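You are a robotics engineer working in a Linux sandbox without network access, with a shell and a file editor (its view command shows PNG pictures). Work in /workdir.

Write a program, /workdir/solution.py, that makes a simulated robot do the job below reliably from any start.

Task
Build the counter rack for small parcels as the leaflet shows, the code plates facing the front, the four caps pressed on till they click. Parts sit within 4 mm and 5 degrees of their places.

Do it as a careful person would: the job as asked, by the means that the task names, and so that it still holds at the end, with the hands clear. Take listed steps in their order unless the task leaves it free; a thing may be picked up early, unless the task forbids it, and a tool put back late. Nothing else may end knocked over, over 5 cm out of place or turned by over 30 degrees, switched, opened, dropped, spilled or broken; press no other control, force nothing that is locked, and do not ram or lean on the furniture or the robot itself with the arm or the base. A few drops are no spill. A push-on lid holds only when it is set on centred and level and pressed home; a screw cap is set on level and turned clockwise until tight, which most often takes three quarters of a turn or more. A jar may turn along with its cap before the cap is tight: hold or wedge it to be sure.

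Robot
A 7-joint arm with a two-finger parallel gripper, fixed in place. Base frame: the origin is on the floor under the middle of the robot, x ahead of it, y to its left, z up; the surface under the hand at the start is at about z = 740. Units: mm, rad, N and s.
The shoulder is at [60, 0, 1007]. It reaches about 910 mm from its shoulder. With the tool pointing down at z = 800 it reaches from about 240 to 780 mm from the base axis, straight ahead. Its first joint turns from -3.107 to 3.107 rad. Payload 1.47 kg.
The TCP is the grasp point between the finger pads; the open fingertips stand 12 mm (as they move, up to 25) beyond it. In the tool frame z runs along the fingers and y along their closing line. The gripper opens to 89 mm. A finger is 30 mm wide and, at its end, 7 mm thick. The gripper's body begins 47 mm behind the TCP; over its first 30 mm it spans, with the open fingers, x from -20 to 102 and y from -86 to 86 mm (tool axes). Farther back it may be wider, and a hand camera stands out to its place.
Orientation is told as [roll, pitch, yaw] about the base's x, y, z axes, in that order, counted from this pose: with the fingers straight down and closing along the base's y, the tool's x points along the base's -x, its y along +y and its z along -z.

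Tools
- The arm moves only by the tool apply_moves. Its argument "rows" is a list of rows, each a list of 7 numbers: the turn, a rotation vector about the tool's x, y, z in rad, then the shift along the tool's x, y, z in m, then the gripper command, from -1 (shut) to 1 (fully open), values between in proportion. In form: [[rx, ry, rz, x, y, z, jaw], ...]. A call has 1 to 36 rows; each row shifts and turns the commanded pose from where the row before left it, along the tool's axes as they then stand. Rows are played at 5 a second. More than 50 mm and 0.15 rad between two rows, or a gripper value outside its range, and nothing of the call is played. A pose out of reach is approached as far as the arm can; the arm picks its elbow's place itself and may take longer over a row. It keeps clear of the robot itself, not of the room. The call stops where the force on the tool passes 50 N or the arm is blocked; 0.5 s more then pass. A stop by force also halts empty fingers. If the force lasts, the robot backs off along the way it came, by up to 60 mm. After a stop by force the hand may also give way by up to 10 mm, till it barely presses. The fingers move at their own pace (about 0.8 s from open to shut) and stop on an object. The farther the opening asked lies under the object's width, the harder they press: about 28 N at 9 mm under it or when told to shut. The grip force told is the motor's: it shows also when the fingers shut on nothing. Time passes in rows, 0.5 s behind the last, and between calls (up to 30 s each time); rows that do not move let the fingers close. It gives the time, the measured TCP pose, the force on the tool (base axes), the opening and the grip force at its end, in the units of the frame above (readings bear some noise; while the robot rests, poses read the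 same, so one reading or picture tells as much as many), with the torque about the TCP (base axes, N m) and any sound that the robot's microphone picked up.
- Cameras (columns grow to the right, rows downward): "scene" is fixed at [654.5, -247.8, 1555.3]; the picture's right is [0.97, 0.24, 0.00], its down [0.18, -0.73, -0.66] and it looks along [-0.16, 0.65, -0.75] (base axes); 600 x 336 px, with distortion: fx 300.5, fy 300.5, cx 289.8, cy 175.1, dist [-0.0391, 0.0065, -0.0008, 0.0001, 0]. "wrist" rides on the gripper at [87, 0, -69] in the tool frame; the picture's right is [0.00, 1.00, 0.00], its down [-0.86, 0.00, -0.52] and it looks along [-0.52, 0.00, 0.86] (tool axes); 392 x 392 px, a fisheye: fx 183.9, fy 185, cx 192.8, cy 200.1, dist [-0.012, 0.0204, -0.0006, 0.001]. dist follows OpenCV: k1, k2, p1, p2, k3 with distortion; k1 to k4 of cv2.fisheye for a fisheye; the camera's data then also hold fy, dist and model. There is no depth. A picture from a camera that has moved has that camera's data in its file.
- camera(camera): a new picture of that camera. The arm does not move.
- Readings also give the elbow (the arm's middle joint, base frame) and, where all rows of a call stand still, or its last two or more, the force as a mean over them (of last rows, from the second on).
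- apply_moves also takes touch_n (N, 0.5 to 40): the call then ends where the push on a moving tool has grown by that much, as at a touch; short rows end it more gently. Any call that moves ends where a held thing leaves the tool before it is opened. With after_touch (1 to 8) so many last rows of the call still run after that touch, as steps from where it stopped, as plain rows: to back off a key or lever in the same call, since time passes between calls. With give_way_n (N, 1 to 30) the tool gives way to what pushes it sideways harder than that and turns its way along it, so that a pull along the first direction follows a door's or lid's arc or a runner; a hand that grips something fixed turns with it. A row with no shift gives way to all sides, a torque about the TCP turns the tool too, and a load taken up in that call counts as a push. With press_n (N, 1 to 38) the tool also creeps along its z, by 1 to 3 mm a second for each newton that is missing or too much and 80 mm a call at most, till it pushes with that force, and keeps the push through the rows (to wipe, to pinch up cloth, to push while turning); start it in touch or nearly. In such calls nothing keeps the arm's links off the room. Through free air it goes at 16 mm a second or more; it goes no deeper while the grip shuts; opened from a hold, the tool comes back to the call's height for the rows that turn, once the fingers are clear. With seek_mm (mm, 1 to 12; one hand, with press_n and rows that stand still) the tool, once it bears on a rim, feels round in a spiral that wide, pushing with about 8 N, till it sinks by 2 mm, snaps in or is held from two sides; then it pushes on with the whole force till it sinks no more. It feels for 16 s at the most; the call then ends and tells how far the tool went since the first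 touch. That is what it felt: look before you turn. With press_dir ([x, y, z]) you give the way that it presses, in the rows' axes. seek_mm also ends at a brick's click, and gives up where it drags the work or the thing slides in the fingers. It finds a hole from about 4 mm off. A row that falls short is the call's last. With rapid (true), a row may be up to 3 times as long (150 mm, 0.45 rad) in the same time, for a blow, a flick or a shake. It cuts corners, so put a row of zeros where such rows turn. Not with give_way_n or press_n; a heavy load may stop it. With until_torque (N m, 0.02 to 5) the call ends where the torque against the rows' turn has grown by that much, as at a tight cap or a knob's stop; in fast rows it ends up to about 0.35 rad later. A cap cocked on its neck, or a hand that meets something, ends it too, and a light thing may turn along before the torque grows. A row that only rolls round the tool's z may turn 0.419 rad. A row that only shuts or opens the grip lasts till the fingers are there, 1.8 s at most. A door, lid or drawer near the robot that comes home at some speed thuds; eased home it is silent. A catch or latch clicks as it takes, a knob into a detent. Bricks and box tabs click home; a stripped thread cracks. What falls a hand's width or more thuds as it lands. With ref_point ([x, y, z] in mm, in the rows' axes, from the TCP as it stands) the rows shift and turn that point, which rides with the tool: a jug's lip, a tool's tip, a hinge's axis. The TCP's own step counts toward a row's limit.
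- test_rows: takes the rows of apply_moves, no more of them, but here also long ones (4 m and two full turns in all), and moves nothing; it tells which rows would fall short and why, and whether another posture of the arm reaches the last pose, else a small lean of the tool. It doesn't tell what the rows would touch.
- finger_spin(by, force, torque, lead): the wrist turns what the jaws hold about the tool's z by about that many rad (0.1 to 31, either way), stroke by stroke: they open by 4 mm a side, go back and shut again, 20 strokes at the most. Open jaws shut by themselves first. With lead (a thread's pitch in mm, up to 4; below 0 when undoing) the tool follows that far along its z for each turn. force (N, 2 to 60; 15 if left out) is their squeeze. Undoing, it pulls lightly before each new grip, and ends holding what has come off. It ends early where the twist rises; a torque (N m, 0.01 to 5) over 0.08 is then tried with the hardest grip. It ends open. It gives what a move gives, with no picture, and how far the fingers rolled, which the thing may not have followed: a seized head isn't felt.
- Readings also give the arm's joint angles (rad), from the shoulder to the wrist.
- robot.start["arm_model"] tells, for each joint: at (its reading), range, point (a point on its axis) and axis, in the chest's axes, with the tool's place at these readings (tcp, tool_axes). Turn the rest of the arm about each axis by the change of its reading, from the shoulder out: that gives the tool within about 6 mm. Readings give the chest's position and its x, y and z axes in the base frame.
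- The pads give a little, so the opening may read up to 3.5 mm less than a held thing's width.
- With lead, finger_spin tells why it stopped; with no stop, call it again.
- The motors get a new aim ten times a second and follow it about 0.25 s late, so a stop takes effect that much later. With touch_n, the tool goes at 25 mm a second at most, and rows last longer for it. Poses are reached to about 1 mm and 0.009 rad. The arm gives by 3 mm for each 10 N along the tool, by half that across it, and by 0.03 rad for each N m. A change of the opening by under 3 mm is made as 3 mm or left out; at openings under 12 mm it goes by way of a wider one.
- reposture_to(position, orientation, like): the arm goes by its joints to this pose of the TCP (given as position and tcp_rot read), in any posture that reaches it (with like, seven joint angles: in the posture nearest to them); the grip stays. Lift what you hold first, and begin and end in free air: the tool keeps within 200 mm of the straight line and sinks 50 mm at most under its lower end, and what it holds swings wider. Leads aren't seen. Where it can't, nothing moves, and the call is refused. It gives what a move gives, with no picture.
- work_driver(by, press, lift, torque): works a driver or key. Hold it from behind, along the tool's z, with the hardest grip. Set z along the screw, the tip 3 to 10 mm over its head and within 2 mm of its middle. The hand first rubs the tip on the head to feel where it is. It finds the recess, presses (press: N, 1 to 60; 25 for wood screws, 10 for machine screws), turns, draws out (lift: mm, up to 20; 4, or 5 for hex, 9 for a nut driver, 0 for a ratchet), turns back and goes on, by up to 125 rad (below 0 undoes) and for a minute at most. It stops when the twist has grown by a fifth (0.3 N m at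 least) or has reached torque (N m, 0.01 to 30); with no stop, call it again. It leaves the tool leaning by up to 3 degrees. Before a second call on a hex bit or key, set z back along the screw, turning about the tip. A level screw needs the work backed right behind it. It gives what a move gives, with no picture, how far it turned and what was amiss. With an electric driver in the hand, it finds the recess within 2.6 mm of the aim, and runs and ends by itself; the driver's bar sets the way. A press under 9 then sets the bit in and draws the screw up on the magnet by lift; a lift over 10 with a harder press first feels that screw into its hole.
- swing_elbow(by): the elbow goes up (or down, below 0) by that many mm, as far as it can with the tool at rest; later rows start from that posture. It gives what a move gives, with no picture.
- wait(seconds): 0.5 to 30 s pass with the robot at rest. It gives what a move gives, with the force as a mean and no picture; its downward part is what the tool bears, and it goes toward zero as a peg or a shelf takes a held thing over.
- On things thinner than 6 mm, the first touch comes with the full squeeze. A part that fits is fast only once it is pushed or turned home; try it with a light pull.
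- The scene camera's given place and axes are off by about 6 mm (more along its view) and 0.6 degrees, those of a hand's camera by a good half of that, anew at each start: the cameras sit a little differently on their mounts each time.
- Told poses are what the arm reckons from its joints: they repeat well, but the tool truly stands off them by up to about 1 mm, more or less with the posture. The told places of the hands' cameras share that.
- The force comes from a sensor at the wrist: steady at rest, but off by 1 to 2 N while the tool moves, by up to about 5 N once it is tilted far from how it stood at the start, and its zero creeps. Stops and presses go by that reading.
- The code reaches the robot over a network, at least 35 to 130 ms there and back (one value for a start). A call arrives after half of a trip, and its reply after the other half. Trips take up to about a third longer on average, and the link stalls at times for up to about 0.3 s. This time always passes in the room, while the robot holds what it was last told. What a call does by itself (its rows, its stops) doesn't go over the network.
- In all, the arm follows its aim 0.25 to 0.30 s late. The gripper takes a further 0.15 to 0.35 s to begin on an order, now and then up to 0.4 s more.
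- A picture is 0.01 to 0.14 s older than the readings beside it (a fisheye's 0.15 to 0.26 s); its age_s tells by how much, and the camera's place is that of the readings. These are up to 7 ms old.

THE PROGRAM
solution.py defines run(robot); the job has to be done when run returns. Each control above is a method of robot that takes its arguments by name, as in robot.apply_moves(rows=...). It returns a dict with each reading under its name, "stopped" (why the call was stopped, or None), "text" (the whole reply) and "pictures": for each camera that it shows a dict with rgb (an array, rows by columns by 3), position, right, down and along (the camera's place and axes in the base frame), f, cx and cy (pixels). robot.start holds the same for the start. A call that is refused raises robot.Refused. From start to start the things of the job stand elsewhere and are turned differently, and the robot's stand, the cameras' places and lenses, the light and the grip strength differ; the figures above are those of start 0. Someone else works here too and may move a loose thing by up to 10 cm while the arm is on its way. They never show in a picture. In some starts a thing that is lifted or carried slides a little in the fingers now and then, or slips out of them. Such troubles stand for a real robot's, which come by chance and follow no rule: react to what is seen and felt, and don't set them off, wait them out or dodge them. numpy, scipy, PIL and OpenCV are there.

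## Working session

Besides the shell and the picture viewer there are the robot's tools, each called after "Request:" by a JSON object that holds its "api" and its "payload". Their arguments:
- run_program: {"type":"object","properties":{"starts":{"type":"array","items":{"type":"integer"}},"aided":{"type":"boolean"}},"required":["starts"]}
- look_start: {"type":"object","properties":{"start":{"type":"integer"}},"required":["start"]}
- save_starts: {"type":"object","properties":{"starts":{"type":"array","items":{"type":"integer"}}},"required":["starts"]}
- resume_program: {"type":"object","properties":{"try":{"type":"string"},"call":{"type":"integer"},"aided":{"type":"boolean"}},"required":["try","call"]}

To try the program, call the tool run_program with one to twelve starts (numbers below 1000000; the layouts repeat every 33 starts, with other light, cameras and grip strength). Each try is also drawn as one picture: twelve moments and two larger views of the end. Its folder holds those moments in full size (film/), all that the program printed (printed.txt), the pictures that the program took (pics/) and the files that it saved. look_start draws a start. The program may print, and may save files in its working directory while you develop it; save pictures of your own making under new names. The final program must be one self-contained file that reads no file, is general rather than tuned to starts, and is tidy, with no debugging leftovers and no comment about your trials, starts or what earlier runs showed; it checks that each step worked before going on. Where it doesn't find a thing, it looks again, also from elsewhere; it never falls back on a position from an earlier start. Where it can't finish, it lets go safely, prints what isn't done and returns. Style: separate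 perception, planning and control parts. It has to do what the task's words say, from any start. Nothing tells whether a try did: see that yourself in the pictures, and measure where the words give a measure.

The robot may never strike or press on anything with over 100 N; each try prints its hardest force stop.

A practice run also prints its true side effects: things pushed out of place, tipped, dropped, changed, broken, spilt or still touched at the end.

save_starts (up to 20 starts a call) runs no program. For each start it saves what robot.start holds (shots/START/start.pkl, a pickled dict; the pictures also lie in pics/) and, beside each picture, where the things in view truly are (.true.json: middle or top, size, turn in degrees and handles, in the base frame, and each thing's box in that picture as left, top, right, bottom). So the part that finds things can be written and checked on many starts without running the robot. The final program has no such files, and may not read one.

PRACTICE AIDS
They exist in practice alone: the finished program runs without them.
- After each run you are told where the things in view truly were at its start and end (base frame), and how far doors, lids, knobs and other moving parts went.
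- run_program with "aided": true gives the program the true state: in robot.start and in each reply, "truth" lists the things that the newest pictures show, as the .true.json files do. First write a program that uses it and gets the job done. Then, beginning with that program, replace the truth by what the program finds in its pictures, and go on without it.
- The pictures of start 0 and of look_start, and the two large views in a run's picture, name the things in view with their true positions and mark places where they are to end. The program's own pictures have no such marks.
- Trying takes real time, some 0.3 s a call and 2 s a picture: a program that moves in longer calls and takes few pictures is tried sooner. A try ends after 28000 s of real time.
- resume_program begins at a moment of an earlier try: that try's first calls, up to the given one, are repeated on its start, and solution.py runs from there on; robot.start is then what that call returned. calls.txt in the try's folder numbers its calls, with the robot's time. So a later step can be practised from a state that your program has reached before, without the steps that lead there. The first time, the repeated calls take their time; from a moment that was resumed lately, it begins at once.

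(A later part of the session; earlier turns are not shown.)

View /workdir/dev/b.png

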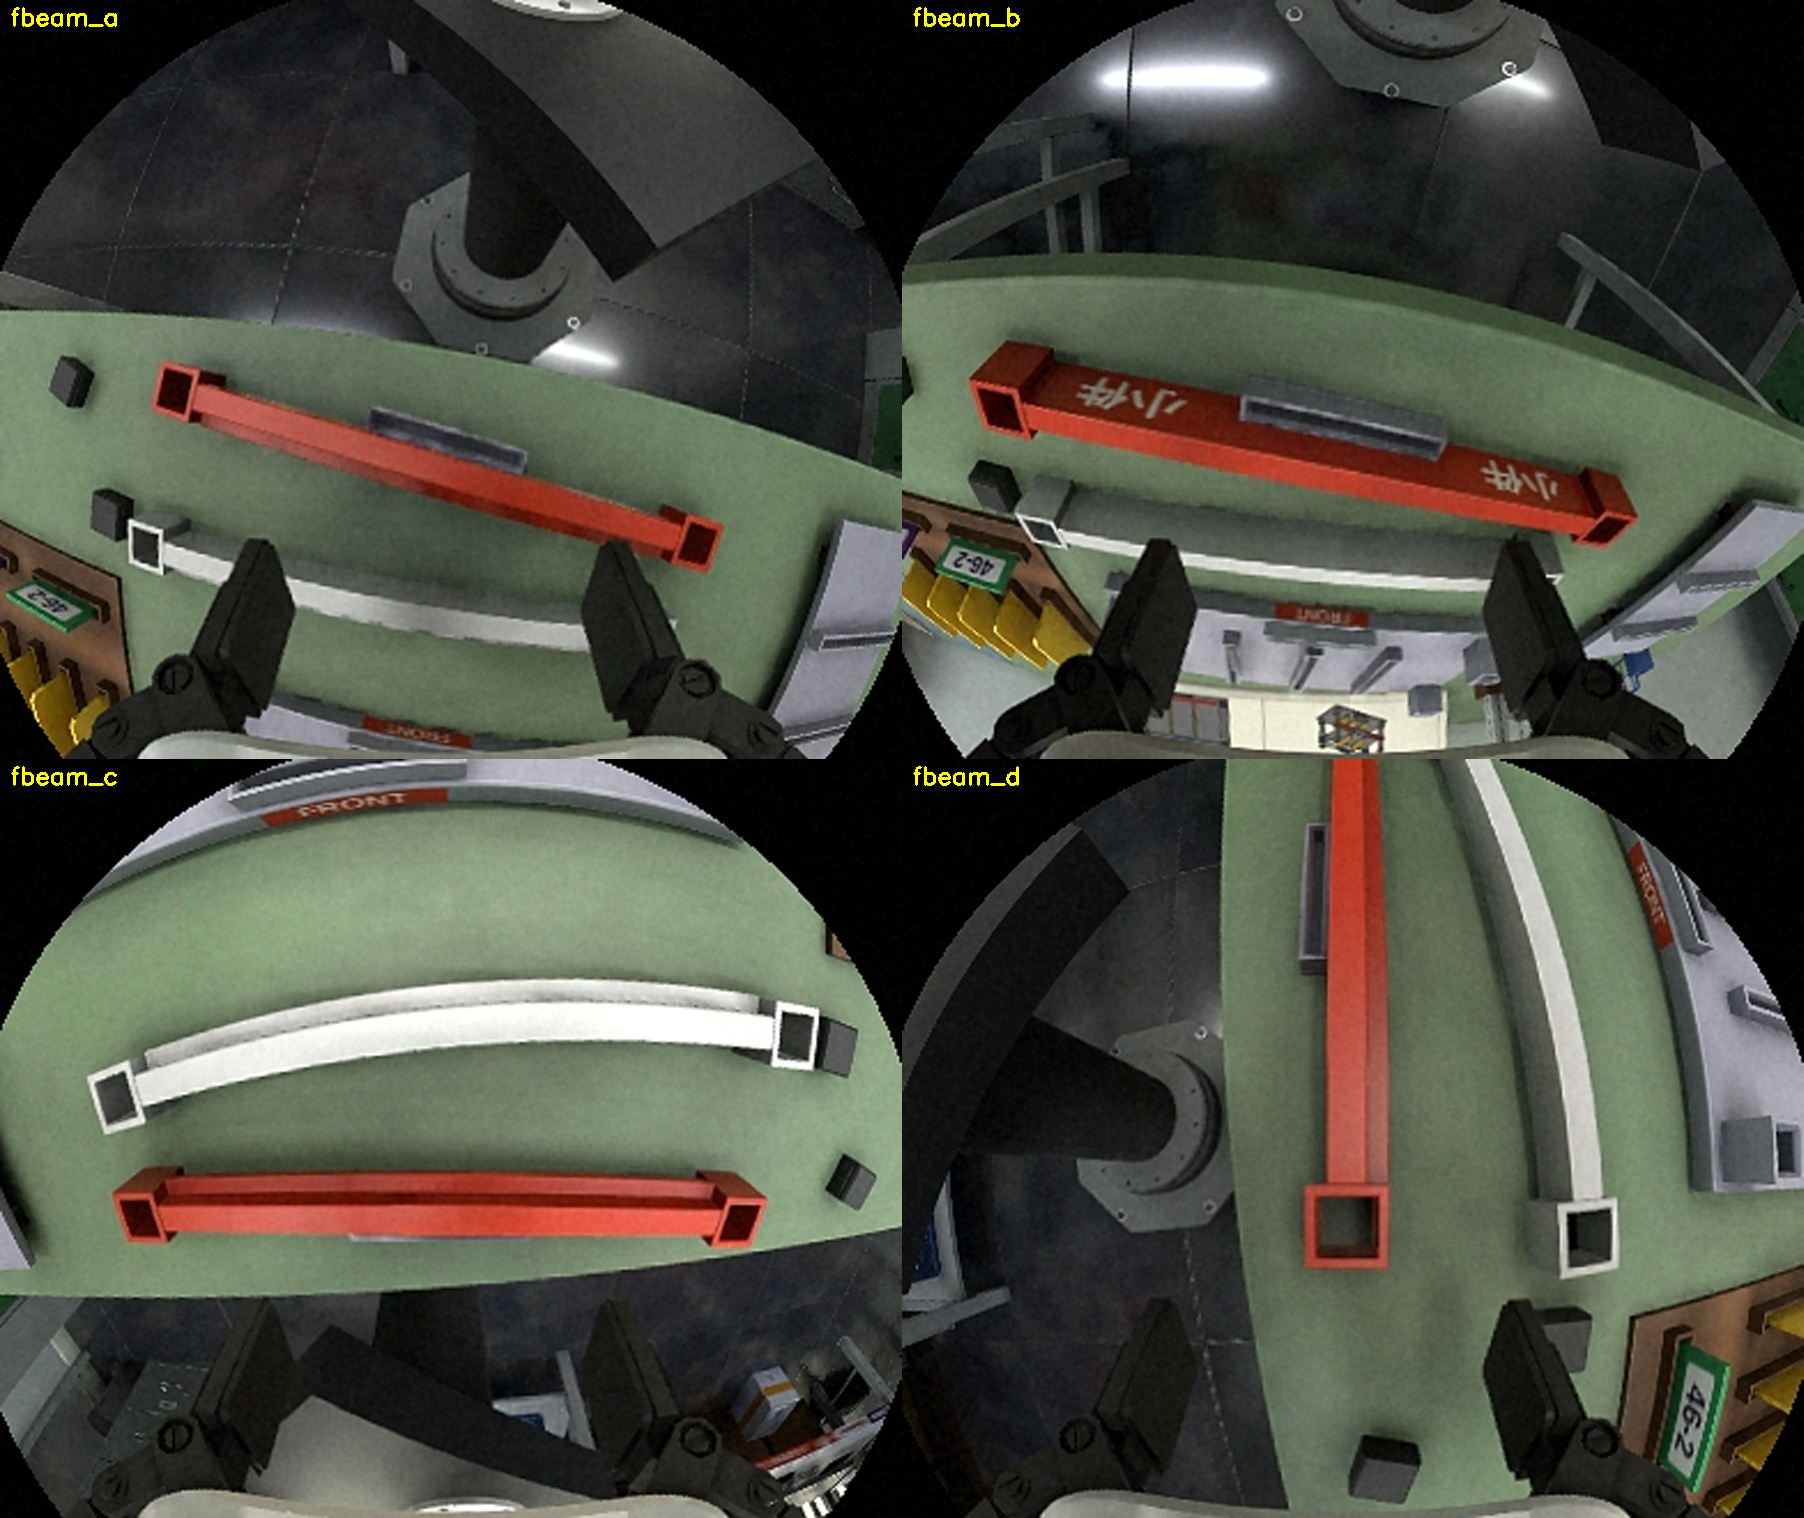

